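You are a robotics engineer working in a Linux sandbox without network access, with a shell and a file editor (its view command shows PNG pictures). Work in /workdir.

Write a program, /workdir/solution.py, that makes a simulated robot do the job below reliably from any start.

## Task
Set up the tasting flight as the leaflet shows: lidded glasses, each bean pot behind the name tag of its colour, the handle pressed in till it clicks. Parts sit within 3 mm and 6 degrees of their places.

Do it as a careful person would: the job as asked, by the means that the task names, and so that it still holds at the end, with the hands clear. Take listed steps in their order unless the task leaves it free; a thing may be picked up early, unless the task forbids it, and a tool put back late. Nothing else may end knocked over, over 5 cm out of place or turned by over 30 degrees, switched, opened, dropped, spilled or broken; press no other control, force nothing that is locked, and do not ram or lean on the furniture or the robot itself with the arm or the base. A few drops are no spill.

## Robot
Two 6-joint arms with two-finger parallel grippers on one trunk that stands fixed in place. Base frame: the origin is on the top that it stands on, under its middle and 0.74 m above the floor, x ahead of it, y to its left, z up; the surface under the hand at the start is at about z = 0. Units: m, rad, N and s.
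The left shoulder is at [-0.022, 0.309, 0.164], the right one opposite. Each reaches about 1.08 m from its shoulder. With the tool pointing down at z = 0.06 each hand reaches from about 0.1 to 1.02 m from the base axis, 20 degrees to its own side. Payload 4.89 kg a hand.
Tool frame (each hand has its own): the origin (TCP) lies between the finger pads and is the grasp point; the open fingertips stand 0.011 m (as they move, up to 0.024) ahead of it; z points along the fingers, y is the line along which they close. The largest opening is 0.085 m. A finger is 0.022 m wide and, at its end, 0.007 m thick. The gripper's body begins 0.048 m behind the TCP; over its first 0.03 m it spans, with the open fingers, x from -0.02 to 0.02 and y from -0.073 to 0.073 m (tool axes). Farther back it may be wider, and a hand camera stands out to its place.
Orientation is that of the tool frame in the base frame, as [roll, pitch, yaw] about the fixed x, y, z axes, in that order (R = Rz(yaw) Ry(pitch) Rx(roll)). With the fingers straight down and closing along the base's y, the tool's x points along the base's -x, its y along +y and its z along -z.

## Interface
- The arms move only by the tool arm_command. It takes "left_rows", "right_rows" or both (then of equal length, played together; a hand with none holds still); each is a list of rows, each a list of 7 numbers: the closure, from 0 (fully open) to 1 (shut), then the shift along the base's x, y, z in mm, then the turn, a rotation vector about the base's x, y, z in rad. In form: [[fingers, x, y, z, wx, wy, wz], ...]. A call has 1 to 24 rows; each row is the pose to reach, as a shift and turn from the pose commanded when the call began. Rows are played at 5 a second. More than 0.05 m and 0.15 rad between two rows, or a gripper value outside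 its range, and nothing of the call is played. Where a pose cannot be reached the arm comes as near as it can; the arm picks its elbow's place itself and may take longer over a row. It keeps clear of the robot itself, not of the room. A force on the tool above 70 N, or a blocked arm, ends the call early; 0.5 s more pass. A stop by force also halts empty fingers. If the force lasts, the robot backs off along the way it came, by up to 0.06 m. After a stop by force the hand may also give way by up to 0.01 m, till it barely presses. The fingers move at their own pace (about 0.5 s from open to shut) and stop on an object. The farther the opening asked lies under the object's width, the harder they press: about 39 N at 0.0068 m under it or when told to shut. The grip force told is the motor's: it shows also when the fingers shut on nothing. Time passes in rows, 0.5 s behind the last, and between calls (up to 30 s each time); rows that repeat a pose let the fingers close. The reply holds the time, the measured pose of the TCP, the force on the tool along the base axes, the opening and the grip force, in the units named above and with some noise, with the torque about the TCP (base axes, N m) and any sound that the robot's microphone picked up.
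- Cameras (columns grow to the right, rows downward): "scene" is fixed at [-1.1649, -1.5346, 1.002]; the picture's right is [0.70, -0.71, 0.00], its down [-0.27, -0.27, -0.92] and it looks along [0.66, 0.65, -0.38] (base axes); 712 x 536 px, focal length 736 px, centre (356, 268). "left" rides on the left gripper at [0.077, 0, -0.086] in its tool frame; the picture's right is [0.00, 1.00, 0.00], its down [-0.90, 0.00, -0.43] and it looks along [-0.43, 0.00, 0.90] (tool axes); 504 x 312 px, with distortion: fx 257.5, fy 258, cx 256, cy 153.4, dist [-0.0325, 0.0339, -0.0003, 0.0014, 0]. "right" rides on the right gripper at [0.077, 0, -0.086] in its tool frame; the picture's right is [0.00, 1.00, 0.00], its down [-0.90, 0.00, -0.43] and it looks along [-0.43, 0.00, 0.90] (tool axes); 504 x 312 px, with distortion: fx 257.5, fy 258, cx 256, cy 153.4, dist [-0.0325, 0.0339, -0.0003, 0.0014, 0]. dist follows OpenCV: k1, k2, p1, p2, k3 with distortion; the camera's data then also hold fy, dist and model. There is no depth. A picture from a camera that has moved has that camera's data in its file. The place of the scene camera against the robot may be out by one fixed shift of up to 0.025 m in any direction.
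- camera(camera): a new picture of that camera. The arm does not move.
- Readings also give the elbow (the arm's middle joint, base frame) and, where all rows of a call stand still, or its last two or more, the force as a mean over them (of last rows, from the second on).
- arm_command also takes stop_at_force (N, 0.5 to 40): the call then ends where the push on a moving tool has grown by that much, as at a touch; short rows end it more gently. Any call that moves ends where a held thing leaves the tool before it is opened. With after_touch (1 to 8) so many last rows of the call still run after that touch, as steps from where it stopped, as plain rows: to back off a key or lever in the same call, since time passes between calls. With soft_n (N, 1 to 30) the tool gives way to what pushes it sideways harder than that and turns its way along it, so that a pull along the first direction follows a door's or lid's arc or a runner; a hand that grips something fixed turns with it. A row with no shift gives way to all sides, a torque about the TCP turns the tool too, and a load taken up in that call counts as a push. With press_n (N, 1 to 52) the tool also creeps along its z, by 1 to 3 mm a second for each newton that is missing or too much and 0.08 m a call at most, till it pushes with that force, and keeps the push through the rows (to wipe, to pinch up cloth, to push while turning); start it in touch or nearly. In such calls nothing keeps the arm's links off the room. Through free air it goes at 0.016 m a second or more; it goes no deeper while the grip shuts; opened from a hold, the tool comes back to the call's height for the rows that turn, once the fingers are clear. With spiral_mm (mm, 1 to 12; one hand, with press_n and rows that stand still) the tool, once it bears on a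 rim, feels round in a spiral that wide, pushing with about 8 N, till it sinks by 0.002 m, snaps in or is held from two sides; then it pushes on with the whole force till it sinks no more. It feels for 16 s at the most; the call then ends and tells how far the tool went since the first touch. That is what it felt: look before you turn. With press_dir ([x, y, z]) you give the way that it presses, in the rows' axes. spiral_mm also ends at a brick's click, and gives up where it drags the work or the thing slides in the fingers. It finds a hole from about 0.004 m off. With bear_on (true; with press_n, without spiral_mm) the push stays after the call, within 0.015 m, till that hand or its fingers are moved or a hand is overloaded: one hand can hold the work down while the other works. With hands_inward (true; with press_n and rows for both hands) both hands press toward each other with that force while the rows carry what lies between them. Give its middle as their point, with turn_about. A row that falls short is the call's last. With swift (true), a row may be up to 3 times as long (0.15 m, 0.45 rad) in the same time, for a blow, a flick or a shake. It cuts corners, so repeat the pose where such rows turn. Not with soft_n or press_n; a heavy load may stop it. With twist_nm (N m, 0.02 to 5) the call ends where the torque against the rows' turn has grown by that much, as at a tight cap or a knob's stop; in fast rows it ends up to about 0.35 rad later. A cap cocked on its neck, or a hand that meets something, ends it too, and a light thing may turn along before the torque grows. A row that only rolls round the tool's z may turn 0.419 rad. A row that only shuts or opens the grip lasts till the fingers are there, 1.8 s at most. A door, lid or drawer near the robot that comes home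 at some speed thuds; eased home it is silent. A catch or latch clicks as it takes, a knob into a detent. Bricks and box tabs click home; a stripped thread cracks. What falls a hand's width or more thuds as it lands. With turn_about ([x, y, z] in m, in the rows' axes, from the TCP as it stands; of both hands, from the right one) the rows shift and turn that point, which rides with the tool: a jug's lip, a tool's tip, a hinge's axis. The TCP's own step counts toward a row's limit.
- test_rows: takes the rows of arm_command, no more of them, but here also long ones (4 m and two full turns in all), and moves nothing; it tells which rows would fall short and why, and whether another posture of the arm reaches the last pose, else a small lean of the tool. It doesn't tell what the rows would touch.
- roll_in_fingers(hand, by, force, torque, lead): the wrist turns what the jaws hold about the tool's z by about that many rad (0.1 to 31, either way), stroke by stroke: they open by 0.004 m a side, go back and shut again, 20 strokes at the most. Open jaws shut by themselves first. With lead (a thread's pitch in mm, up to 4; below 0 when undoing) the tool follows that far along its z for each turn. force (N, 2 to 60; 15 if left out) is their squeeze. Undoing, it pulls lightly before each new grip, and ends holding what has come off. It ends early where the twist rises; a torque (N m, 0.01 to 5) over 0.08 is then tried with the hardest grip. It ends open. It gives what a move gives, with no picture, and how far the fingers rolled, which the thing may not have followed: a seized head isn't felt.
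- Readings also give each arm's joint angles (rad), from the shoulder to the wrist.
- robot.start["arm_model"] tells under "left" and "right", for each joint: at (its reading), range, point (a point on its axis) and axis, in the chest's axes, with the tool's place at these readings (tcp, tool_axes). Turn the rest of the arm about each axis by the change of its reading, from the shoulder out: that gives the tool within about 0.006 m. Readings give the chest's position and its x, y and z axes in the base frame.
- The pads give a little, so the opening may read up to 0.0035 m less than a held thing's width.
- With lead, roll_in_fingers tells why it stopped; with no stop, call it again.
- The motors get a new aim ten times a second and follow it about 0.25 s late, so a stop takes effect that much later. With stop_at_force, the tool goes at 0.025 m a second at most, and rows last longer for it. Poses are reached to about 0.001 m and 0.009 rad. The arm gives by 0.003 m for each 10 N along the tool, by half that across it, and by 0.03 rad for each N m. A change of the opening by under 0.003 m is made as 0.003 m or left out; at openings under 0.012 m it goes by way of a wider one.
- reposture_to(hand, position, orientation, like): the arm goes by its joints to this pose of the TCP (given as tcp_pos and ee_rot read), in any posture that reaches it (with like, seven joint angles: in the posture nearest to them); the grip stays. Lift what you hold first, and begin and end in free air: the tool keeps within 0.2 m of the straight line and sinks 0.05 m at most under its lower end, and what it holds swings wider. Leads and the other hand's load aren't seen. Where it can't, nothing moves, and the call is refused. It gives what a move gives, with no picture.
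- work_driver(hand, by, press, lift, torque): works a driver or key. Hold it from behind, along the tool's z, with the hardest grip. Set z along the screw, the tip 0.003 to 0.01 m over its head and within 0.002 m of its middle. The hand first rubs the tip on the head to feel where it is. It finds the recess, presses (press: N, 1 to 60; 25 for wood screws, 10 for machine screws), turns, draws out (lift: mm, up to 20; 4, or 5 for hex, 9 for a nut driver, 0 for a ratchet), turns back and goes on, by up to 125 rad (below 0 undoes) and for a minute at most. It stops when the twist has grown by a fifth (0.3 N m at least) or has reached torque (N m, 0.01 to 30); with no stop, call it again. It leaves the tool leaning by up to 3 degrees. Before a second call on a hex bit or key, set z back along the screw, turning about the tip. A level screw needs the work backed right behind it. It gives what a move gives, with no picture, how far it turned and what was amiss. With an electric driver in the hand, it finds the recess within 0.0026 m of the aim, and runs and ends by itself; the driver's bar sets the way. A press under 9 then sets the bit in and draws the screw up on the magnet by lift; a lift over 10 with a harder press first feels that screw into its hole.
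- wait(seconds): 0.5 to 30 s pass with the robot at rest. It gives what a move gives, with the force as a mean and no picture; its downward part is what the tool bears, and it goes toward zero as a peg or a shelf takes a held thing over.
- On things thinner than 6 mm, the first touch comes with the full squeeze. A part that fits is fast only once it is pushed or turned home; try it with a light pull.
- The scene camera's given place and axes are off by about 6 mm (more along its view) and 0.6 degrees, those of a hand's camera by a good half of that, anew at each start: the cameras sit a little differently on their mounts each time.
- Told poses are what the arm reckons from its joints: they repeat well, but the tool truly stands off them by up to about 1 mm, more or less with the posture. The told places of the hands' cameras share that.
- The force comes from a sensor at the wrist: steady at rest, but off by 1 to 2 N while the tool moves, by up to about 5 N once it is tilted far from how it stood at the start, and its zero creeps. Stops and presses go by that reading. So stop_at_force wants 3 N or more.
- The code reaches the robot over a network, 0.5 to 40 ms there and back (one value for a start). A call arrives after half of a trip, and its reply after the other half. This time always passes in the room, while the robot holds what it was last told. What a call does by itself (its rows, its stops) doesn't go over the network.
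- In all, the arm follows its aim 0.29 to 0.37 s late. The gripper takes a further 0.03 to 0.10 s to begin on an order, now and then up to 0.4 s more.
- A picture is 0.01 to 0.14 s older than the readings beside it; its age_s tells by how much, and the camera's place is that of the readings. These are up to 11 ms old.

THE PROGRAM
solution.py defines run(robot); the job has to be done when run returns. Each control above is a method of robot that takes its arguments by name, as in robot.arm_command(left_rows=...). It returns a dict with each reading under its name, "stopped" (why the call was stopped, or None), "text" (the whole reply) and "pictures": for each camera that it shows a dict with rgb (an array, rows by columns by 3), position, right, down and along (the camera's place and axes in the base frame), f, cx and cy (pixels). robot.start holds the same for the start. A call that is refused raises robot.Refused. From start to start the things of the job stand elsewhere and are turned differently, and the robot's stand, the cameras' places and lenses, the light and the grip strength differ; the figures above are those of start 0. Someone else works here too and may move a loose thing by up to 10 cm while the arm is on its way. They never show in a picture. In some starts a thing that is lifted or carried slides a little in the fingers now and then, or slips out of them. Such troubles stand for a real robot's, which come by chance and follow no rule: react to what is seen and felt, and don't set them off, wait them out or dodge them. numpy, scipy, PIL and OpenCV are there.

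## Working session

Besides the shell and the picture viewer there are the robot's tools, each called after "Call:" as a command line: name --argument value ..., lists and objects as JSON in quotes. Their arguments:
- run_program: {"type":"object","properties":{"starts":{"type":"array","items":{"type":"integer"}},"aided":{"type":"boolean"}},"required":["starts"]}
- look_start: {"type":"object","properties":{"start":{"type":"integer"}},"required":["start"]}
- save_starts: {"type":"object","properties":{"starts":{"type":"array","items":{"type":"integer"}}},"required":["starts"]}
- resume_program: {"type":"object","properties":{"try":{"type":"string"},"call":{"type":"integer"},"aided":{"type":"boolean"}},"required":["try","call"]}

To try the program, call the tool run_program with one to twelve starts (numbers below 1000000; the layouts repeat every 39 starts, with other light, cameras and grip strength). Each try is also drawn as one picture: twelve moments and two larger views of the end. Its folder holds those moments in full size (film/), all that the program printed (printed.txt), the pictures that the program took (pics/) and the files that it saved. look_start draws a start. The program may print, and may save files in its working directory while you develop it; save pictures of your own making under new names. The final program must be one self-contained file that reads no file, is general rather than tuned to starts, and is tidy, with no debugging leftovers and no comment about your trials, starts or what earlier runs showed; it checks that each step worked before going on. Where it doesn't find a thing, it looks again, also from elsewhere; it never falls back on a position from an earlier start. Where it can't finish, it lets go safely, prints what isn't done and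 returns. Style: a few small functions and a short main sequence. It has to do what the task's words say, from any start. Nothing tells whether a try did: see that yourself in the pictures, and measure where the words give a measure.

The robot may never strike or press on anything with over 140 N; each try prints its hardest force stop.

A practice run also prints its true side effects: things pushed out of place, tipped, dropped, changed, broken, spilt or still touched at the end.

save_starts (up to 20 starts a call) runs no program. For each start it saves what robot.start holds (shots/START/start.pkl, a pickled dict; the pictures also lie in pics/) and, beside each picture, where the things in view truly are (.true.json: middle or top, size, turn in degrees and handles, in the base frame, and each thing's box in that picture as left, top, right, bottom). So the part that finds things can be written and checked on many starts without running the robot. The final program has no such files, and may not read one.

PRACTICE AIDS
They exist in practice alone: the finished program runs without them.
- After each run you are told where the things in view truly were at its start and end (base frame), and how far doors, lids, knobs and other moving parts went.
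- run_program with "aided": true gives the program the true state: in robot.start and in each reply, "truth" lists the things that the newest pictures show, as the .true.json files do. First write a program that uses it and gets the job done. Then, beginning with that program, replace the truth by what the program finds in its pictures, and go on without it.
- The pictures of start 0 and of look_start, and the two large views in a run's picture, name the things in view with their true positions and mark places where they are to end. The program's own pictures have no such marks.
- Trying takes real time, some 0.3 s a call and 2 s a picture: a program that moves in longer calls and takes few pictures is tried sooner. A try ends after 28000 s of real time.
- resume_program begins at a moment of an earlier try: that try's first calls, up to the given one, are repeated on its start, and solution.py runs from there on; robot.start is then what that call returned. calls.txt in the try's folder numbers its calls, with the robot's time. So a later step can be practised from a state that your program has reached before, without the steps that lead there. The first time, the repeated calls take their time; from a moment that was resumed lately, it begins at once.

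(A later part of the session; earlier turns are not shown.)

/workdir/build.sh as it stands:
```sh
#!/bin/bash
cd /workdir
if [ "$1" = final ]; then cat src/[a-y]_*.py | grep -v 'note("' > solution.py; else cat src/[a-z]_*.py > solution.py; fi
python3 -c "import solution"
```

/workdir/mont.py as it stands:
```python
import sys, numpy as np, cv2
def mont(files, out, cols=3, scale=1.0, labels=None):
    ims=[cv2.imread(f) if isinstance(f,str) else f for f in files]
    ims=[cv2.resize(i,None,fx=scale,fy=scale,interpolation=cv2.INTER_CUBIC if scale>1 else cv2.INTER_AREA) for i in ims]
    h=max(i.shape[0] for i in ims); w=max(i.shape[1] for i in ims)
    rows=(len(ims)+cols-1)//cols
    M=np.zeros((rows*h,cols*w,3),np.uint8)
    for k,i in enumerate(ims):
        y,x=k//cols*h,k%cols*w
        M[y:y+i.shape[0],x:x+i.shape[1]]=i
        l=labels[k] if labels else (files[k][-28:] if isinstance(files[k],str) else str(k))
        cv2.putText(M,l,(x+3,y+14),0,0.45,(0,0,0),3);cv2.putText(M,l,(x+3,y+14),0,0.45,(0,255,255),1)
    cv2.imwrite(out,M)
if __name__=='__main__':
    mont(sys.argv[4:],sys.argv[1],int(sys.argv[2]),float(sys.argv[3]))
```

```bash
cd /workdir && cat src/e_move*
```

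```text
# ---------------------------------------------------------------- moving

FULL_OPENING, NARROW = 0.085, 0.02
SELF_GAP, PASSING_GAP, WORKING_GAP = 0.014, 0.025, 0.002
DOWN = [0, 0, -1]
HOME = 0.0008  # a load that comes to bear higher than this above its seat has caught on something


class Trouble(Exception):
    """A step did not go as planned."""


class Cell:
    """The robot, its latest readings and what is known of the things on the table."""

    def __init__(self, robot):
        self.robot, self.readings, self.clicked = robot, robot.start, False
        self.hands = [Hand(self, name) for name in SIDES]
        self.board, self.leaflet, self.rack = Part(BOARD, "dark"), Part(LEAFLET, "white"), Part(RACK, "dark")
        self.kit = ([Part(GLASS, "clear", x) for x in COLUMNS] + [Part(LID, "white", x) for x in COLUMNS]
                    + [Part(kind, colour, x) for kind in (POT, TAG) for colour, x in zip(COLOURS, COLUMNS)]
                    + [Part(HANDLE, "brass")])

    @property
    def known(self):
        return [part for part in (self.board, self.leaflet, self.rack, *self.kit) if not part.lost]

    @property
    def seated(self):
        return [part for part in self.kit if part.seated]

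    @property
    def ready(self):
        """The hands that are free to move, the one that is over the table first."""
        free = [hand for hand in self.hands if not (hand.parked and any(hand.barred_by(part, part.pose) for part in self.seated))]
        return sorted(free, key=lambda hand: hand.parked)

    @property
    def holder(self):
        return next((hand for hand in self.hands if hand.load), None)


class Hand:
    def __init__(self, cell, name):
        self.cell, self.name, self.side = cell, name, SIDES[name]
        self.mount, self.wood = np.eye(4), None  # the camera's true place against its told one; the table's colour
        self.opening = FULL_OPENING  # as asked
        self.load, self.grip, self.source = None, None, None  # the held part, its pose in the tool frame and before
        self.failed = []  # stances that it could not get to or see from

    @property
    def other(self):
        return self.cell.hands[self.side > 0]

    @property
    def width(self):
        return min(self.cell.readings[f"{self.name}_grip_width"], FULL_OPENING)

    @property
    def pose(self):
        turn = Rotation.from_euler("xyz", self.cell.readings[f"{self.name}_ee_rot"]).as_rotvec()
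        return frame(self.cell.readings[f"{self.name}_tcp_pos"], turn)

    @property
    def force(self):
        return np.array(self.cell.readings[f"{self.name}_ft_force"])

    @property
    def stance(self):
        return stance_of(self.pose)

    @property
    def parked(self):
        return self.side * to_polar(self.side, self.stance)[1] > PARKING[1] - 0.1

    def barred_by(self, part, pose):
        """Whether a part at this pose stands in the sweep of the arm's shoulder."""
        ridge = [(x * (part.kind is HANDLE), 0, part.kind.size[2]) for x in np.linspace(-LEG, LEG, 15)]
        x, y, z = (apply(pose, ridge) - base_of(self.side)).T
        return np.hypot(np.maximum(np.hypot(x, y) - 0.145, 0), z).min() < 0.09

    def rows(self, poses):
        start = self.pose
        rows = [[1 - self.opening / FULL_OPENING, *1000 * (pose - start)[:3, 3], *turn_between(start, pose)] for pose in poses]
        return {f"{self.name}_rows": np.array(rows).tolist()}

    def reaches(self, poses):
        return "fall short" not in self.cell.robot.test_rows(**self.rows(poses))["text"]

    def play(self, poses, **options):
        """Goes through the poses, minding the load. Gives the reason if the robot stops early."""
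        cell, load, width = self.cell, self.load, self.width
        try:
            cell.readings = cell.robot.arm_command(**self.rows(poses), **options)
        except cell.robot.Refused as refusal:
            raise Trouble(f"a move of the {self.name} hand was refused: {refusal}")
        cell.clicked |= any(sound in str(cell.readings.get("heard")) for sound in ("snap", "click"))
        if load:
            load.pose = self.pose @ self.grip
            if self.width < min(0.5 * width, 0.004) or "left the tool" in str(cell.readings["stopped"]):
                self.load, load.lost = None, True
                raise Trouble(f"the {load} slipped out of the fingers")
        return cell.readings["stopped"]

    def follow(self, poses, **options):
        """Goes through the poses and insists on reaching the last one."""
        for first in range(0, len(poses), 22):
            stretch = poses[first:first + 22] + poses[-1:] * (first + 22 >= len(poses))
            hitch = self.play(stretch, **options) if self.reaches(stretch) else "the way is out of reach"
            if hitch or norm((self.pose - stretch[-1])[:3, 3]) > 0.005:
                self.failed.append(stance_of(poses[-1]))
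                raise Trouble(f"the {self.name} hand did not arrive: {hitch or 'it is held up'}")

    def line(self, goal, step=0.03):
        start = self.pose
        shift, turn = (goal - start)[:3, 3], turn_between(start, goal)
        count = int(max(norm(shift), 0.3 * norm(turn)) / step) + 1
        return [frame(start[:3, 3] + share * shift, share * turn) @ frame(-start[:3, 3]) @ start
                for share in np.arange(1, count + 1) / count]

    def rise(self, height, **options):
        """Goes straight up, or a little aslant where the robot's body is in the way."""
        drifts = itertools.product((0, 0.2 * height, -0.2 * height), repeat=2)
        ways = [self.line(flat(x, y, height) @ self.pose, 0.02) for x, y in drifts]
        return self.play(next(filter(self.reaches, ways), ways[0]), **options)

    def feel_down(self, goal):
        """Goes over a pose and straight down till something bears the tool. Gives how far above the pose that is."""
        top = (self.pose - goal)[2, 3]
        poses = [raised(goal, height) for height in (top, top, *np.arange(top, -0.012, -0.002))]
        if not any(self.play(poses[first:first + 24], stop_at_force=5) for first in range(0, len(poses), 24)):
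            raise Trouble(f"the {self.name} hand met nothing on its way down")
        return (self.pose - goal)[2, 3]

    def sink(self, goal, force):
        """Goes over a pose while pushing down, till the tool sinks no more. Gives how far above the pose that is."""
        height, before = (self.pose - goal)[2, 3], np.inf
        while HOME < height < before - 0.001:
            self.play(self.line(raised(goal, height), 0.0012) + [raised(goal, height)] * 2, press_n=force, press_dir=DOWN)
            height, before = (self.pose - goal)[2, 3], height
        return height

    def set_fingers(self, opening):
        self.opening = opening
        self.play([self.pose] * 4)

    def balls(self, stances=None):
        """The balls of the hand with its load, of the upper arm and of the forearm."""
        stances = self.stance if stances is None else stances
        return (placed_balls(hand_balls(self.width), stances), *arm_balls(self.side, stances)[:2])

    def look(self):
        picture = self.cell.robot.camera(camera=self.name)["pictures"][self.name]
        fingers, *arm = (group[0] for group in self.balls())
        balls = np.vstack([TRUNK, fingers[:-7], *arm, *(group[0] for group in self.other.balls())])
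        return View(self, picture, balls, [part for part in self.cell.known if part.kind.grip])


PARKING = np.array([0.58, 2.1, 0.33, 0, 0])  # the left arm's, as to_polar gives it


def parking(side):
    return from_polar(side, PARKING * (1, side, 1, 1, 1))


def ball_gap(first, second):
    """The least gap between two sets of balls, for each stance."""
    offsets = first[..., :, None, :3] - second[..., None, :, :3]
    return (norm(offsets, axis=-1) - first[..., :, None, 3] - second[..., None, :, 3]).min((-1, -2))


def gaps(hand, stances, width, part=None, carried=False, other_at=None):
    """For each stance: the margin to the robot's own limits, and the gap to the table and each thing but the part."""
    own = hand_balls(width)
    if carried:
        own = np.vstack([own, np.pad(apply(hand.grip, part.kind.solid), ((0, 0), (0, 1)))])
    tool, (upper, fore, span) = placed_balls(own, stances), arm_balls(hand.side, stances)
    other = np.vstack([group[0] for group in hand.other.balls(other_at)])
    polar = to_polar(hand.side, stances)
    margin = np.min([ball_gap(tool, np.vstack([TRUNK, other])) - SELF_GAP, ball_gap(tool, upper) - SELF_GAP,
                     ball_gap(np.hstack([upper[:, 3:], fore]), np.vstack([MAST, other])) - SELF_GAP,
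                     span - 0.162, 0.79 - span, polar[:, 0] - 0.18, 0.1 * (2.95 - np.abs(polar[:, 3]))], 0)
    balls = np.hstack([tool, fore])
    room = [balls[..., 2]] + [thing.distance(balls[..., :3]) for thing in hand.cell.known if thing is not part]
    return margin, (np.array(room) - balls[..., 3]).min(2).T


def sweep(side, corners, pace):
    """Stances from corner to corner, the arm swinging about its base; pace is a share of the longest step."""
    stances = []
    for first, second in zip(corners, corners[1:]):
        fine = from_polar(side, np.linspace(first, second, 60))
        steps = np.diff(fine, axis=0)
        effort = np.append(0, np.cumsum(np.maximum(norm(steps[:, :3], axis=1) / 0.045, norm(steps[:, 3:], axis=1) / 0.13)))
        marks = np.linspace(0, effort[-1], int(effort[-1] / pace) + 2)
        stances += list(np.column_stack([np.interp(marks, effort, column) for column in fine.T])) * int(effort[-1] > 0.01)
    return np.array(stances or [from_polar(side, corners[-1])])


def travel(hand, goal, radii=(None, 0.3, 0.42), lowest=0.0):
    """Takes the hand to a stance: up, across at the lowest height that is clear, and down."""
    start, end = to_polar(hand.side, hand.stance), to_polar(hand.side, goal)
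    for height, radius in itertools.product(np.arange(max(min(start[2], end[2]), lowest), 0.5, 0.02), radii):
        corners = np.array([start, start, end, end])
        corners[:, 2], corners[1:3, 0] = np.maximum(corners[:, 2], height), radius or corners[1:3, 0]
        stances = sweep(hand.side, corners, 0.5)
        margin, room = gaps(hand, stances, max(hand.width, hand.opening or 0), hand.load, hand.load is not None)
        if margin.min() > min(margin[0], margin[-1].clip(0), 0.003) - 0.003 and room.min() > PASSING_GAP:
            first, *rest = map(tool_frame, sweep(hand.side, [*corners, end], 1))
            return hand.follow(hand.line(first) + rest)
    raise Trouble(f"no clear way for the {hand.name} hand")


def park(hand):
    """Draws the arm in and swings it back, out of the other's way."""
    if not hand.parked:
        travel(hand, parking(hand.side), (0.3, 0.27, 0.33), 0.3)
```

```bash
cd /workdir && cat src/f_job* src/z_dev*
```

```text
# ---------------------------------------------------------------- finding the things

SURE, LIKELY = 0.55, 0.35  # the scores that it takes to find a thing, and to believe that it is still there
LOOKOUTS = ((0.31, 0.43, 0.3, pi, 0.4), (0.46, 0.33, 0.32, pi, 0), (0.45, 0.08, 0.32, pi, 0.3), (0.28, 0.12, 0.3, pi, 0.5))


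def take_over(hand):
    """Clears the table's air for this hand and swings it in on a short arm."""
    park(hand.other)
    if hand.parked:
        travel(hand, from_polar(hand.side, (0.3, 0, 0.32, 0, 0)), (0.3, 0.27, 0.33))


def tour(hand):
    """Views of the hand's half of the table."""
    take_over(hand)
    hand.opening, views = 0 if hand.load else NARROW, []
    for stance in LOOKOUTS:
        with suppress(Trouble):
            travel(hand, np.array(stance) * (1, hand.side, 1, hand.side, 1))
            views.append(hand.look())
    return views


def circle(hand, pose):
    """Views of a place from above it, with the hand turned between them."""
    take_over(hand)
    hand.opening, views = 0 if hand.load else NARROW, []
    spot = to_polar(hand.side, [*pose[:2, 3], 0.22, pi, 0])
    spot[0] = np.clip(spot[0], 0.33, 0.62)
    for spot[3] in (-2, 0, 2) if to_polar(hand.side, hand.stance)[3] < 0 else (2, 0, -2):
        for spot[2] in (0.22, 0.28, 0.34):
            with suppress(Trouble):
                travel(hand, from_polar(hand.side, spot))
                views.append(hand.look())
                break
    return views


def ground(cell, pose):
    """The spot under a pose, on the table, the board or the rack."""
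    spot = np.append(pose[:2, 3], 0.01)
    under = [thing.kind.size[2] for thing in cell.known if thing in (cell.board, cell.rack) and thing.distance(spot) < 0]
    return flat(*spot[:2], max(under, default=0), yaw_of(pose))


def search(cell, views, part):
    """Looks for a part where nothing else is known to be. Tells whether it was found.

    One that has gone astray may also be out of its holder, on the board, in its seat or tipped over.
    """
    astray = part.pose is not None
    others = [thing for thing in cell.known if thing is not cell.rack and not (astray and thing is cell.board)]

    def free(pose):
        return all(thing.distance(np.append((pose @ part.kind.middle)[:2, 3], 0.01)) > 0.012 for thing in others)

    fits = [locate(views, part, part.seat(cell.board.pose))] if astray else []
    if astray and part.kind in TIPPED:
        near = [spot for spot in guesses(views, Part(TIPPED[part.kind], part.tint)) if free(spot) and offset(spot, part.pose) < 0.25]
        fits += [fit for fit in (match_tipped(views, part, ground(cell, spot)) for spot in near[:8]) if free(fit[0])]
    for rank, spot in zip(range(100), filter(free, guesses(views, part))):
        if rank < 12 or best_of(fits)[1] < SURE:
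            fit = best_of(locate(views, part, guess, (20, 14, *FAR) if part.kind is LEAFLET else FAR)
                          for guess in ([spot, ground(cell, spot)] if astray else [spot]))
            fits += [fit] if free(fit[0]) else []
    pose, score = best_of(fits)
    note("search", part, score, pose if pose is None else (pose @ part.kind.middle)[:3, 3], sorted(round(fit[1], 2) for fit in fits)[-6:])
    if score > (LIKELY if part.kind is LEAFLET else SURE):
        part.pose, part.lost = pose, False
    return not part.lost


def see_board(cell, views):
    """Takes the board's pose from its recesses and the parts in them, and once full from its edges too. Tells whether it was found."""
    board = cell.board
    pose, score = best_of(locate(views, board, board.pose, reaches, cell.seated) for reaches in (NEAR, (14, *FAR)))
    note("board", score, (pose - board.pose)[:2, 3] * 1000, wrap(yaw_of(pose) - yaw_of(board.pose)))
    if score < SURE and len(views) > 1:
        pose, score = best_of(locate(views, board, guess, (14, *FAR), cell.seated) for guess in guesses(views, board)[:8])
        note("BOARD AGAIN", score)
    board.lost = score < SURE
    if not board.lost:
        full = all(part.seated for part in cell.kit if part.kind is not HANDLE)
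        board.pose = locate(views, board, pose, NEAR, [*cell.seated, Part(SLAB, board.tint)])[0] if full else pose
        for part in cell.seated:
            part.pose = part.seat(board.pose)
    return not board.lost


def find(cell, part):
    """Looks for a lost thing with either hand: about its last place, over the whole table, then patch by patch."""
    hands = cell.ready
    nearby = (circle(hand, part.pose) for hand in hands if part.pose is not None)
    patches = (circle(hand, flat(x, y * hand.side)) for hand in hands for x, y, *_ in LOOKOUTS)
    for views in filter(None, itertools.chain(nearby, map(tour, hands[::-1]), patches)):
        found = see_board(cell, views) if part is cell.board else search(cell, views, part)
        if found and not upright(part.pose):
            spot = ground(cell, part.pose @ part.kind.middle)
            part.pose, score = match_tipped(views + circle(views[0].eye, spot), part, spot)
            part.lost = score < SURE
        if not part.lost:
            return
    raise Trouble(f"the {part} is nowhere to be seen")


def learn_camera(hand):
    """Looks over the table with one hand and fits its camera's mount to the board. Gives the views."""
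    board = hand.cell.board
    for _ in range(3):
        hand.mount, views = np.eye(4), tour(hand)
        if not views:
            continue
        hand.wood = np.median(np.vstack([view.rgb[view.free > 0.99] for view in views]), 0)
        board.pose, _ = best_of(locate(views, board, guess) for guess in guesses(views, board)[:6])
        board.lost = board.pose is None
        if not board.lost:
            views += circle(hand, board.pose)
            score = calibrate(views, board)
            note("calibrated", score)
            if score > 0.7:
                return views
    raise Trouble("the board was not seen clearly")


def survey(cell):
    """Looks over the table with both hands and finds the things on it."""
    for hand in cell.hands:
        hand.rise(max(0, 0.32 - hand.stance[2]))
    views = [view for hand in cell.hands[::-1] for view in learn_camera(hand)]
    for part in (cell.leaflet, *cell.kit[::-1]):
        search(cell, views, part)
        if part.lost: note("NOT FOUND", part)
    for part in (cell.leaflet, *cell.kit):
        with suppress(Trouble):
            if part.lost:
                find(cell, part)
    tags = [part.pose for part in cell.known if part.kind is TAG]
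    if tags:
        cell.rack.pose, cell.rack.lost = flat(*np.mean(tags, 0)[:2, 3], 0, yaw_of(tags[0])), False


# ---------------------------------------------------------------- picking

LIFT = 0.08


def grips(part):
    """The ways to hold a part: its pose in the tool frame, its width between the fingers and their opening before."""
    width, opening, tips = part.kind.grip

    def pinch(height, yaw, tilt, depth=0.008):
        return inv(tool_frame([0, 0, height, yaw, tilt]) @ frame((0, 0, depth - fingertip(width))))

    if part.kind is HANDLE:  # the hand leans to one side of it, so that the camera sees a foot past the bar
        for tilt, lean in itertools.product((0.6, 0.75), (0.25, -0.25)):
            yield pinch(0, 0, tilt, 0.016) @ inv(frame((0, 0, BAR), (lean, 0, 0))), width, opening
    elif upright(part.pose):
        for tilt, yaw in itertools.product(0.15 * np.array(sorted(range(-6, 7), key=abs)), (0, pi) if part.kind is TAG else (0,)):
            yield pinch(tips + 0.008 * np.cos(tilt) + 0.011 * abs(np.sin(tilt)), yaw, tilt), width, opening
    elif part.kind is TAG:  # by two edges, with the fingertips down on the level of its lower face
        for (width, yaw), side, tilt, shift in itertools.product(((0.044, pi / 2), (0.04, pi)), (1, -1),
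                                                                 (0.52, 0.67, 0.82, 0.97, 0, -0.3), (-0.005, 0.008)):
            tips = pinch(0.011 * abs(np.sin(tilt)), yaw + pi * (side > 0), side * tilt, 0)
            yield tips @ flat(0, shift) @ TAG.lying, width, width + 0.02
    else:
        for side in (1, -1):
            yield from ((pinch(0.035, 0, side * tilt), width, 0.06) for tilt in (0.6, 0.75, 0.9, 1.05, 1.3, 1.57, 1.85, 2.1))
            yield inv(frame((0, 0, 0.03), (side * pi / 2, 0, 0)) @ frame((0, 0, 0.002 - fingertip(0.06)))), 0.06, 0.075


def best_stance(hand, part, pose, grip, width):
    """The roomiest way to stand with a part at this pose and to rise from there. Gives its cost and the tool's pose."""
    turns = np.arange(0, 2 * pi, pi / 24 if part.kind.round else 2 * pi if part.kind is TAG else pi)
    tools = [pose @ flat(0, 0, 0, turn) @ inv(grip) for turn in turns]
    tools = [tool for tool in tools if abs(tool[2, 1]) < (0.5 if part.kind is HANDLE else 0.1) and tool[2, 2] < -0.45]
    if not tools:
        return np.inf, None
    stances = np.array([stance_of(raised(tool, height)) for tool in tools for height in (0, 0.025, 0.05, 0.075, 0.1)])
    margin, room = gaps(hand, stances, width, part, other_at=parking(-hand.side))
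    margin, room = margin.reshape(len(tools), -1).min(1), room.reshape(len(tools), 5, -1).min(1)
    radius, _, _, twist, _ = to_polar(hand.side, stances[::5]).T
    cost = (np.exp(-room / 0.006).sum(1) + 0.8 * np.exp(-margin / 0.01) + np.exp(-margin / 0.003) + np.abs(stances[::5, 4])
            + 2 * np.maximum(radius - 0.62, 0) + 0.04 * np.abs(twist) + 0.02 * np.abs(twist - to_polar(hand.side, hand.stance)[3]))
    for failed in hand.failed:
        cost += 2 * (np.abs(wrap(stances[::5] - failed)) < (0.02, 0.02, 1, 0.3, 0.2)).all(1)
    cost[(margin < 0) | (room.min(1) < WORKING_GAP)] = np.inf
    return cost.min(), tools[cost.argmin()]


def plan_grasp(cell, part, start, goal):
    """The cost and the plan (hand, tool's pose, grip) of taking a part so that it can also be set down at the goal."""
    least, plan, hands = np.inf, None, [hand for hand in cell.ready if not hand.barred_by(part, goal)]
    for (grip, width, opening), hand in itertools.product(grips(part), hands):
        cost, tool = best_stance(hand, part, start, grip, opening)
        if cost + 0.25 * hand.parked < least:
            cost += 0.25 * hand.parked + best_stance(hand, part, goal, grip, width + 0.012)[0]
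            least, plan = (cost, (hand, tool, grip, width, opening)) if cost < least else (least, plan)
    return least, plan


def confirm(hand, part):
    """Looks whether a standing part is still where it is thought to be. Gives its pose."""
    if not upright(part.pose):
        return part.pose
    view = hand.look()
    pose, score = locate([view], part, part.pose)
    note("confirm", part, score, (pose - part.pose)[:2, 3] * 1000, wrap(yaw_of(pose) - yaw_of(part.pose)), hand.stance)
    if score < LIKELY or offset(pose, part.pose) > 0.004:
        part.lost = True
        hand.failed.append(hand.stance)
        raise Trouble(f"the {part} is not where it was")
    return pose


def see_handle(hand, view):
    """Takes from a view whether the handle has slid in the fingers, and from one leg how it has rolled and pitched."""
    handle, bar, across = hand.load, flat(0, 0, BAR), hand.pose[:3, 1]

    def fit(pose, reaches, pieces, priors, drop=0, roll=0, pitch=0):
        pivot = pose @ bar
        pivot[:3, 1] = across * np.sign(across @ pivot[:3, 1])
        pivot[:3, 2] = np.cross(pivot[:3, 0], pivot[:3, 1])
        guess = pivot @ frame((0, 0, -drop), (roll, pitch, 0)) @ inv(pivot) @ pose
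        return locate([view], handle, guess, reaches, (), pivot, priors, pieces)

    pose, score = best_of(fit(handle.pose, FAR, slice(None), (0.001, 0.0005, 0.005, 0.04, 0.02, 0), *start)
                          for start in itertools.product((0, 0.01), (0, 0.05, -0.05), (0, 0.05, -0.05)))
    axes = np.array([pose[:3, 0], np.cross(pose[:3, 0], across)])
    slide = axes @ (pose - handle.pose)[:3] @ bar[:, 3]
    pose = frame((slide * (abs(slide) > 0.004)) @ axes - (pose - handle.pose)[:3] @ bar[:, 3]) @ pose
    pose, merit = fit(pose, NEAR, slice(-2, None), (0, 0, 0, 0.04, 0.03, 0))
    d = inv(handle.pose) @ pose; note("SLID" if abs(slide).max() > 0.004 else "handle", score, merit, slide * 1000, turn_between(np.eye(4), d) * 1000)
    if min(score, merit) > SURE:
        handle.pose, hand.grip = pose, inv(hand.pose) @ pose


def see_load(hand, view):
    """Takes from a view how the load lies between the fingers; it may have slid down in them."""
    part = hand.load
    if part.kind is HANDLE:
        return see_handle(hand, view)

    def fit(slide, play):
        pose, score = locate([view], part, raised(part.pose, -slide), NEAR, pivot=flat(0, 0, 0, hand.stance[3]),
                             priors=(0.0007, 0.001, play, 0, 0, 0))
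        return pose, score - 3 * abs((pose - part.pose)[2, 3])

    pose, score = fit(0, 0)
    slid, merit = best_of(fit(slide, 0.003) for slide in np.arange(0, 0.04, 0.004) if part.kind.round)
    note("load", score, (pose - part.pose)[:3, 3] * 1000, merit, slid if slid is None else (slid - part.pose)[:3, 3] * 1000)
    if merit > score + 0.02 and (part.pose - slid)[2, 3] > 0.0025:
        pose, score = slid, merit
        note("SLID", part, (part.pose - slid)[2, 3] * 1000)
    if score > SURE:
        part.pose, hand.grip = pose, inv(hand.pose) @ pose


def pick(cell, part, goal, look_twice=False):
    """Takes a part with a grip that suits its goal, and lifts it. Gives the hand that holds it."""
    _, plan = plan_grasp(cell, part, part.pose, goal)
    if not plan:
        part.lost = True
        raise Trouble(f"there is no room to take the {part}")
    hand, tool, grip, width, opening = plan
    take_over(hand)
    hand.opening = opening
    travel(hand, stance_of(raised(tool, LIFT)))
    before, part.pose = part.pose, confirm(hand, part)
    tool = part.pose @ inv(before) @ tool
    hand.follow(hand.line(raised(tool, 0.002), 0.01), stop_at_force=6)
    if look_twice:
        confirm(hand, part)
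    hand.follow(hand.line(tool))
    hand.set_fingers(0)
    note("shut", hand.width, (hand.pose - tool)[:3, 3] * 1000, turn_between(tool, hand.pose))
    if abs(hand.width - width) > 0.003:
        hand.set_fingers(opening)
        part.lost = True
        raise Trouble(f"the fingers missed the {part}")
    hand.load, hand.grip = part, frame(apply(inv(hand.pose), tool[:3, 3]) * (1, 0, 1)) @ grip
    hand.source = hand.pose @ hand.grip
    if hand.rise(0.03, stop_at_force=10):
        let_go(hand)
        raise Trouble(f"the {part} is stuck")
    hand.rise(LIFT - 0.03)
    if upright(part.pose):
        see_load(hand, hand.look())
    return hand


# ---------------------------------------------------------------- placing


def line_up(hand):
    """Carries the load to just above its seat. Gives the tool's pose for when it is in."""
    cell, part = hand.cell, hand.load
    _, floor, depth = part.kind.seat
    cost, tool = best_stance(hand, part, part.seat(cell.board.pose), hand.grip, hand.width + 0.012)
    if cost == np.inf:
        raise Trouble(f"there is no room to set the {part} in")
    turn = flat(0, 0, 0, yaw_of(inv(part.seat(cell.board.pose)) @ tool @ hand.grip))
    travel(hand, stance_of(raised(tool, max(0.11 - floor, 0.05))))
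    for close in (False, True):
        if close:
            hand.follow(hand.line(raised(tool, depth + (0.03 if part.kind is HANDLE else 0.009)), 0.01), stop_at_force=6)
        view = hand.look()
        see_load(hand, view)
        found = see_board(cell, [view])
        before, tool = tool, part.seat(cell.board.pose) @ turn @ inv(hand.grip)
        if not found or offset(tool, before) > 0.008:
            hand.failed.append(hand.stance)
            raise Trouble(f"the {part} is not over its seat")
    return tool


def set_in(hand, tool):
    """Lowers the load by feel, and feels round for the opening where it catches. Gives how high it stays."""
    if hand.load.kind is HANDLE:
        return peck_in(hand, tool @ hand.grip)
    hand.feel_down(tool)
    note("down", (hand.pose - tool)[:3, 3] * 1000, turn_between(tool, hand.pose), stance_of(tool))
    if hand.sink(tool, 8) > HOME:
        note("sunk", (hand.pose - tool)[:3, 3] * 1000)
        hand.play([hand.pose] * 3, press_n=8, spiral_mm=4, press_dir=DOWN)
        note("spiral", str(hand.cell.readings["stopped"])[30:70], (hand.pose - tool)[:3, 3] * 1000, hand.force)
    return (hand.pose - tool)[2, 3]


def peck_in(hand, seat):
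    """Sets the handle's feet down at spot after spot about its seat, giving way where the holes' rims push them along."""
    handle, unloaded = hand.load, hand.force
    for nudge, twist in itertools.product((0, 0.0015, -0.0015), (0, 0.006, -0.006)):
        tool = seat @ flat(nudge, -LEG * twist, 0, twist) @ inv(hand.grip)
        hand.feel_down(tool)
        d = inv(seat) @ hand.load.pose; note("down", 0, apply(d, (LEG, 0, 0)) * 1000 - (LEG * 1000, 0, 0), turn_between(np.eye(4), d))
        for _ in range(4):
            height = hand.sink(tool, 8)
            if height < 0.005:
                d = inv(seat) @ hand.load.pose; note("ended", apply(d, (LEG, 0, 0)) * 1000 - (LEG * 1000, 0, 0), turn_between(np.eye(4), d), (hand.force - unloaded) @ seat[:3, :3])
                return height
            lean = (hand.force - unloaded) @ seat[:3, 0]
            note("twist", apply(inv(seat) @ handle.pose, (0, 0, BAR))[0] * 10, height * 1000, lean, (hand.force - unloaded)[2], 0)
            if abs(lean) < 2:
                break
            tool = frame(0.0002 * lean * seat[:3, 0]) @ tool
        hand.rise(0.03)
        see_handle(hand, hand.look())
    return np.inf


def let_go(hand):
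    hand.load = None
    hand.set_fingers(hand.width + 0.012)
    hand.rise(LIFT)


def set_down(hand, goal):
    """Sets the load down on the table or in its holder."""
    part = hand.load
    cost, tool = best_stance(hand, part, goal, hand.grip, hand.width + 0.012)
    if cost == np.inf:
        raise Trouble(f"there is no room to set the {part} down")
    travel(hand, stance_of(raised(tool, LIFT)))
    hand.follow(hand.line(raised(tool, 0.03)), stop_at_force=6)
    set_in(hand, tool)
    part.lost = True
    let_go(hand)


def clearings(cell):
    """The roomiest spots on the table between the things."""
    places = [thing.pose[:3, 3] * (1, 1, 0) for thing in cell.known]
    spots = np.unique([((first + second) / 2).round(2) for first, second in itertools.combinations(places, 2)], axis=0)
    room = np.min([thing.distance(spots) for thing in cell.known]
                  + [norm(spots[:, :2] - ball[:2], axis=1) - 0.15 for ball in TRUNK], 0)
    return [flat(*spot) for spot in spots[np.argsort(-room)[:12:3]]]


def put_back(hand):
    """Sets any load down where it came from, or else in a clearing."""
    for goal in (hand.source, *clearings(hand.cell)) if hand.load else ():
        with suppress(Trouble):
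            if hand.load:
                set_down(hand, goal)


def stand_up(cell, part):
    """Stands a tipped part in a clearing. Where it lies badly for that, it is only laid there the right way round."""
    stands = [spot @ flat(0, 0, 0, yaw) for spot in clearings(cell) for yaw in np.arange(8) * pi / 4]
    direct = [(part.pose, stand) for stand in stands[::8 if part.kind.round else 1]]
    roundabout = [(part.pose, raised(stand, 0.0015) @ part.kind.lying, stand) for stand in stands]
    for ways in (direct, roundabout):
        costs = [sum(plan_grasp(cell, part, *move)[0] for move in zip(way, way[1:])) for way in ways]
        if min(costs) < np.inf:
            goal = ways[np.argmin(costs)][1]
            note("STAND", goal[:3, 3], upright(goal), min(costs))
            return set_down(pick(cell, part, goal), goal)
    part.lost = True
    raise Trouble(f"there is no room to stand the {part} up")


def sits(views, part):
    """Whether the views show a part on its seat."""
    pose, score = locate(views, part, part.pose)
    note("check", part, score, (pose - part.pose)[:2, 3] * 1000)
    return score > LIKELY and offset(pose, part.pose) < 0.003


def inspect(hand, parts):
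    """Looks at the board from three sides. Parts that don't sit on their seats count as lost. Gives these."""
    cell = hand.cell
    views = circle(hand, np.mean([part.pose for part in parts], 0))
    if not see_board(cell, views):
        find(cell, cell.board)
    amiss = [part for part in parts if not sits(views, part)]
    for part in amiss:
        part.seated, part.lost = False, True
    return amiss


def place(hand):
    """Sets the held part on its seat, lets go and makes sure that it sits there."""
    cell, part = hand.cell, hand.load
    cell.clicked = False
    if set_in(hand, line_up(hand)) > part.kind.seat[2] - 0.0035:
        raise Trouble(f"the {part} did not go in")
    part.pose = part.seat(cell.board.pose)
    let_go(hand)
    part.seated, view = True, hand.look()
    if not (see_board(cell, [view]) and sits([view], part)):
        note("DOUBT", part)
        if inspect(hand, [part]):
            raise Trouble(f"the {part} does not sit right")


def press_home(hand, handle):
    """Presses on the handle's grip with shut fingers, till it has clicked."""
    top = tool_frame([*apply(handle.pose, (0, 0, HANDLE.size[2] + fingertip(0))), hand.stance[3], 0])
    hand.opening = 0
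    travel(hand, stance_of(raised(top, 0.05)))
    hand.follow(hand.line(raised(top, 0.02), 0.01), stop_at_force=6)
    for _ in range(3):
        if hand.feel_down(top) < 0.004:
            hand.play([hand.pose] * 12, press_n=52, press_dir=DOWN)
            note("PRESSED", hand.cell.readings.get("heard"), (hand.pose - top)[:3, 3] * 1000, hand.cell.readings[f"{hand.name}_ft_force"])
        hand.rise(0.035)
        if hand.cell.clicked:
            return hand.rise(0.04)
    handle.seated = False
    raise Trouble("the handle does not click home")


# ---------------------------------------------------------------- the job

TRIES = 10


def bring(cell, part):
    """Puts one part on its seat, trying again after a hitch; after every second one with a new grasp."""
    for attempt in range(TRIES):
        try:
            for thing in (cell.board, part):
                if thing.lost:
                    find(cell, thing)
            if upright(part.pose) or cell.holder:
                return place(cell.holder or pick(cell, part, part.seat(cell.board.pose), attempt % 2 == 0))
            stand_up(cell, part)
        except Trouble as trouble:
            note("TROUBLE", part, trouble)
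            hand = cell.ready[0]
            with suppress(Trouble):
                hand.rise(np.clip(0.24 - hand.stance[2], 0, LIFT))
            if hand.load and part.kind is not HANDLE and (attempt % 2 or not upright(hand.source)):
                put_back(hand)
    raise Trouble(f"the {part} could not be put in place")


def set_up(cell, parts):
    """Brings the parts in their order, till a look over the board finds them all on their seats."""
    for _ in range(3):
        for part in parts:
            if not part.seated:
                bring(cell, part)
        if not inspect(cell.ready[0], [part for part in parts if part.kind in (LID, POT, TAG)]):
            return
        note("AUDIT", [str(part) for part in parts if not part.seated])
    raise Trouble("the parts don't stay on their seats")


def withdraw(cell):
    """Sets down what is still held and takes the hands away."""
    for hand in cell.ready:
        put_back(hand)
        with suppress(Trouble):
            park(hand)


def run(robot):
    cell = Cell(robot)
    try:
        survey(cell)
        *parts, handle = cell.kit
        set_up(cell, parts)
        bring(cell, handle)
        press_home(cell.ready[0], handle)
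        set_up(cell, parts)
        print("The tasting flight is set up.")
    except Trouble as trouble:
        print(f"Stopped: {trouble}. Not in place:", ", ".join(str(part) for part in cell.kit if not part.seated))
    withdraw(cell)


import pickle, time, traceback
_LOG, _CELL, _NOTES, _CALLS = [], [], [], []
def note(*a):
    np.set_printoptions(suppress=True, precision=4, linewidth=200)
    t = _CELL[0].readings.get('time', 0) if _CELL else 0
    _NOTES.append(" ".join([f"[{t:.0f} p{len(_LOG)}]", *[f"{x:.3g}" if isinstance(x, float) else str(x) for x in a]]).replace("np.float64", ""))
    if str(a[0]).isupper(): print(_NOTES[-1][:150], flush=True)
    open('notes.txt', 'a').write(_NOTES[-1] + '\n')
def _parts(c): return [c.board, c.leaflet, *c.kit]
class _Spy:
    def __init__(s, r): s.r = r; s.start = r.start; s.Refused = r.Refused
    def __getattr__(s, k): return getattr(s.r, k)
    def arm_command(s, **k):
        r = s.r.arm_command(**k); _CALLS.append((len(_LOG), k, {a: b for a, b in r.items() if a != 'pictures'})); return r
    def camera(s, camera):
        r = s.r.camera(camera=camera); c = _CELL[0]; h = [h for h in c.hands if h.name == camera][0]
        _LOG.append(dict(hand=camera, tag='', pic=r['pictures'][camera], truth=r.get('truth'), last={k: v for k, v in c.readings.items() if k != 'pictures'},
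                         mount=h.mount, wood=h.wood, load=_parts(c).index(h.load) if h.load else None, grip=h.grip,
                         poses=[None if p.lost else p.pose for p in _parts(c)], columns=[p.column if p.seated else None for p in _parts(c)]))
        return r
_init = Cell.__init__
def _i(s, robot): _init(s, robot); _CELL[:] = [s]
Cell.__init__ = _i
_run = run
def run(robot):
    t0 = time.time()
    try: _run(_Spy(robot))
    except Exception: print(traceback.format_exc()[-900:])
    for l in _LOG: l['pic'] = dict(l['pic'], rgb=cv2.imencode('.jpg', l['pic']['rgb'], [cv2.IMWRITE_JPEG_QUALITY, 98, cv2.IMWRITE_JPEG_SAMPLING_FACTOR, cv2.IMWRITE_JPEG_SAMPLING_FACTOR_444])[1])
    pickle.dump(dict(log=_LOG, calls=_CALLS, eyes={h.name: (h.mount, h.wood) for h in _CELL[0].hands}), open('log.pkl', 'wb'))
    print('left', len(_CELL[0].kit) - len(_CELL[0].seated), 'real', round(time.time() - t0), 'cpu', round(time.process_time()), 'sim', _CELL[0].readings.get('time'))
```

```bash
cd /workdir && cat t71.py ed.py; ls; ls tries 2>/dev/null | tail -20; df -h . | tail -1
```

```text
from dv import *
import os,re
rows=[]
for run in sorted(glob.glob('runs/028*')+glob.glob('runs/030*')):
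    D=pickle.load(open(run+'/log.pkl','rb')); idx=[i for i,l in enumerate(D['log']) if l['load'] in (14,15,16,17)]
    downs=[(int(re.search(r'p(\d+)',l).group(1)),float(l.split('[')[2].split(']')[0].split()[-1])) for l in open(run+'/notes.txt') if '] down [' in l]
    for i,v in zip(idx,load_some(run,idx)):
        part=v.load; yaw=np.arctan2(v.tool[0,1],-v.tool[1,1])
        if i-1 not in idx: g0=v.l['grip']
        part.pose=v.tool@g0; true=next((h for p,h in downs if i<p<=i+3),np.nan)
        def fit(slide, play,reach):
            pose, score = locate([v], part, raised(part.pose, -slide), reach, pivot=flat(0, 0, 0, yaw),priors=(0.0007, 0.001, play, 0, 0, 0))
            return pose, score - 3 * abs((pose - part.pose)[2, 3])
        p,s=fit(0,0,NEAR); q,m=best_of(fit(x,.003,NEAR) for x in np.arange(0,.02,.004)); d=(part.pose-q)[2,3]*1000
        # ends only
        sg=np.sign((part.pose[:3,0]@v.tool[:3,0])); sl=np.arange(-.002,.02,.0005); L=v.layer(part.tint)
        E=np.array([[apply(raised(p,-x-e),(sg*.022*k,0,.02-.02*k)) for x in sl] for k,e in ((1,-.003),(1,.003),(-1,.0012),(-1,-.0012))])
        T=sample(L,v.pixels(apply(v.inverse(),E))); a,b=T[0]-T[1],T[2]-T[3]
        rows.append((true,m-s,d,sl[a.argmax()]*1000,sl[b.argmax()]*1000,sl[(a+b).argmax()]*1000))
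        if true>1.5 or abs(rows[-1][-1])>2 or abs(rows[-1][-3])>2.5: print(run[5:],i,part,np.round(rows[-1],2))
R=np.array(rows); k=R[:,0]<1.5; print(k.sum(),R[k].mean(0).round(2),R[k].std(0).round(2),R[k].max(0).round(2))
def sub(f,a,b):
    f='src/'+{'a':'a_geo','b':'b_parts','c':'c_body','d':'d_see','e':'e_move','f':'f_job','z':'z_dev'}[f]+'.py'
    s=open(f).read(); assert s.count(a)==1,(f,a,s.count(a)); open(f,'w').write(s.replace(a,b))
def between(f,a,b,new):
    f='src/'+{'a':'a_geo','b':'b_parts','c':'c_body','d':'d_see','e':'e_move','f':'f_job','z':'z_dev'}[f]+'.py'
    s=open(f).read(); assert s.count(a)==1,(f,a); i=s.index(a); j=s.index(b,i); open(f,'w').write(s[:i]+new+s[j:])
A.pkl
build.sh
calls.py
devlib.py
ds.py
dv.py
ed.py
exp
fake.py
geo.py
hd
inhand.pkl
lay.py
mkplans.py
mkresume.py
mont.py
old
pics
plans.npy
reach.py
runs
shots
solution.py
src
start0
t1.py
t10.py
t11.py
t12.py
t13.py
t14.py
t15.py
t16.py
t17.py
t18.py
t19.py
t2.py
t20.py
t21.py
t22.py
t23.py
t24.py
t25.py
t26.py
t27.py
t28.py
t29.py
t3.py
t30.py
t31.py
t32.py
t33.py
t34.py
t35.py
t36.py
t37.py
t38.py
t39.py
t4.py
t40.py
t41.py
t42.py
t43.py
t44.py
t45.py
t46.py
t47.py
t48.py
t49.py
t5.py
t50.py
t51.py
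t52.py
t6.py
t60.py
t61.py
t62.py
t63.py
t64.py
t65.py
t66.py
t67.py
t68.py
t69.py
t7.py
t70.py
t71.py
t8.py
t9.py
tab.py
tw.sh
v
/dev/vda        252G  4.2G   78G   6% /
```

```bash
cd /workdir && cat t37.py; cat dv.py; cat mkresume.py
```

```text
from dv import *
import time,sys
from lay import truth as tr
for run in sys.argv[1:]:
    s=int(run.split('start')[1])%39
    V=load_run('runs/'+run)[:14]
    cell=type('C',(),{})(); c=Cell(type('R',(),dict(start={}))())
    T=tr(s); b=[t for t in T if 'board' in t['name']][0]
    c.board.pose=flat(*b['centre'][:2],0,np.radians(b['yaw'])); c.board.lost=False
    t0=time.time(); out=[]
    for part in (c.leaflet,*c.kit[::-1]):
        ok=search(c,V,part)
        key={'pot':part.tint+' bean','tag':part.tint+' name'}.get(part.kind.name,part.kind.name)
        d=min([norm(np.array(t['centre'][:2])-part.pose[:2,3]) for t in T if key in t['name']],default=-1) if ok else None
        if d is None or (d>0.004 and part.kind is not LEAFLET): out.append((str(part),d))
    print(run,out,round(time.time()-t0))
import glob,pickle,time
for f in sorted(glob.glob('src/[a-y]_*.py')): exec(open(f).read())
from mont import mont
from lay import truth
import ds
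np.set_printoptions(suppress=True,precision=4,linewidth=200)
class Eye:
    def __init__(s): s.mount=np.eye(4); s.wood=None; s.load=None
def stance_of(last,h):
    R=Rotation.from_euler('xyz',last[h+'_ee_rot']).as_matrix()
    return np.array([*last[h+'_tcp_pos'],np.arctan2(R[0,1],-R[1,1]),np.arcsin(R[2,0])])
def mkviews(L):
    eyes={h:Eye() for h in SIDES}; V=[]
    for l in L:
        h=l['hand']; B=[TRUNK]
        for g,s in SIDES.items():
            q=stance_of(l['last'],g); u,f,_=arm_balls(s,q); B+=[u[0],f[0],placed_balls(hand_balls(l['last'][g+'_grip_width'])[:-7 if g==h else None],q)[0]]
        v=View(eyes[h],l['pic'],np.vstack(B),[]); v.tag=l['tag']; v.hand=h; v.raw=l['pic']['rgb']; V.append(v)
    for h,e in eyes.items():
        if any(v.hand==h for v in V): e.wood=np.median(np.vstack([v.rgb[v.free>.99] for v in V if v.hand==h and v.tag!='cal']),0)
    return V,eyes
def draw(v,parts,k=1.0,mask=True,crop=None):
    im=v.raw[...,::-1].astype(np.float32)
    if mask: im=im*(0.6+0.4*v.free[...,None])+(1-v.free[...,None])*[60,0,0]
    im=cv2.resize(im.clip(0,255).astype(np.uint8),None,fx=k,fy=k,interpolation=cv2.INTER_CUBIC)
    for p in parts:
        T=v.inverse(); P,N,s=outline(v,p.outlines(p.pose),v.cover(p),T)
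        for u,w in v.pixels(apply(T,P)): cv2.circle(im,(int(((u+.5)*k-.5)*16),int(((w+.5)*k-.5)*16)),6,(0,255,0),-1,cv2.LINE_AA,4)
    if crop is not None:
        u,w=(v.pixels(apply(v.inverse(),crop[0]))*k).astype(int); r=crop[1]
        im=cv2.copyMakeBorder(im,r,r,r,r,0); u=np.clip(u,0,im.shape[1]-2*r); w=np.clip(w,0,im.shape[0]-2*r); im=im[w:w+2*r,u:u+2*r]
    return im
def setup(s,L=None):
    V,eyes=mkviews(L or ds.load(s)); b=Part(BOARD,'dark'); sv=[v for v in V if v.tag!='cal']
    b.pose=locate(sv,b,guesses(sv,b,1)[0])[0]
    for h in SIDES:
        if any(v.hand==h for v in V): calibrate([v for v in V if v.hand==h],b)
    return V,eyes,b
class _E: pass
def load_run(path):
    D=pickle.load(open(path+'/log.pkl','rb')); L=D['log']; V=[]
    for l in L:
        if l['pic']['rgb'].ndim<3: l['pic']['rgb']=cv2.imdecode(l['pic']['rgb'],1)
        h=l['hand']; B=[TRUNK]; e=_E(); e.mount,e.wood=D['eyes'][h]
        for g,s in SIDES.items():
            q=stance_of(l['last'],g); u,f,_=arm_balls(s,q); B+=[u[0],f[0],placed_balls(hand_balls(min(.085,l['last'][g+'_grip_width']))[:-7 if g==h else None],q)[0]]
        tool=frame(l['last'][h+'_tcp_pos'],Rotation.from_euler('xyz',l['last'][h+'_ee_rot']).as_rotvec()); P=parts_of(l)
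        if l['load'] is not None: P[l['load']].pose=tool@l['grip']
        e.load=None if l['load'] is None else P[l['load']]
        v=View(e,l['pic'],np.vstack(B),[p for p in P[2:] if p.pose is not None]); v.raw=l['pic']['rgb']; v.l=l; v.hand=h; v.tool=tool; v.P=P; V.append(v)
    return V
def parts_of(l):
    P=[Part(BOARD,'dark'),Part(LEAFLET,'white')]+[Part(GLASS,'clear') for _ in range(4)]+[Part(LID,'white') for _ in range(4)]+[Part(k,c) for k in (POT,TAG) for c in COLOURS]+[Part(HANDLE,'brass')]
    for p,q,c,x in zip(P,l['poses'],l['columns'],[0,0,*COLUMNS*4,0]): p.pose,p.lost,p.seated,p.column=q,q is None,c is not None,x
    return P
def surveys():
    for run,s,L,E,T,b in pickle.load(open('surveys.pkl','rb')):
        V,eyes=mkviews(L)
        for h,e in eyes.items(): e.mount,e.wood=E[h]
        yield s,V,T,b
def note(*a):
    if VERB: print(*a)
VERB=[]
def load_some(path,idx):
    D=pickle.load(open(path+'/log.pkl','rb')); D['log']=[D['log'][i] for i in idx]
    import os; os.makedirs('/tmp/ls',exist_ok=True); pickle.dump(D,open('/tmp/ls/log.pkl','wb')); return load_run('/tmp/ls')
"""mkresume.py RUN_startS picture_index [extra.py]: builds a solution.py that goes on from that picture; prints the call number."""
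import sys,pickle,subprocess,base64,os
run,i=sys.argv[1],int(sys.argv[2])
D=pickle.load(open(f'runs/{run}/log.pkl','rb')); l=D['log'][i]
calls=[int(x.split()[0]) for x in open(f'runs/{run}/calls.txt') if x.split()[-1]=='camera']
calls=calls[-len(D['log']):]
print('call',calls[i],'hand',l['hand'],'load',l['load'],'time',l['last']['time'])
L=lambda a: None if a is None else a.tolist()
first=next(x for x in D['log'] if all(p is not None for p in x['poses'][14:18]))
state=dict(tags=[L(p) for p in first['poses'][14:18]],eyes={h:(L(m),L(w)) for h,(m,w) in D['eyes'].items()},poses=[L(p) for p in l['poses']],columns=l['columns'],hand=l['hand'],load=l['load'],grip=L(l['grip']))
subprocess.run('./build.sh')
open('solution.py','a').write(f'''
_STATE={state!r}
def survey(cell):
    cell.readings=cell.robot.wait(seconds=0.5)
    for h in cell.hands:
        h.mount,h.wood=map(np.array,_STATE['eyes'][h.name]); h.opening=h.width
    for p,q,c in zip(_parts(cell),_STATE['poses'],_STATE['columns']): p.pose,p.lost,p.seated=None if q is None else np.array(q),q is None,c is not None
    tags=np.array(_STATE['tags']); cell.rack.pose,cell.rack.lost=flat(*tags.mean(0)[:2,3],0,yaw_of(tags[0])),False
    if _STATE['load'] is not None:
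        h=[h for h in cell.hands if h.name==_STATE['hand']][0]; h.load,h.grip,h.opening=_parts(cell)[_STATE['load']],np.array(_STATE['grip']),0; h.source=h.load.pose; h.load.pose=h.pose@h.grip
'''+(open(sys.argv[3]).read() if sys.argv[3:] else ''))
```

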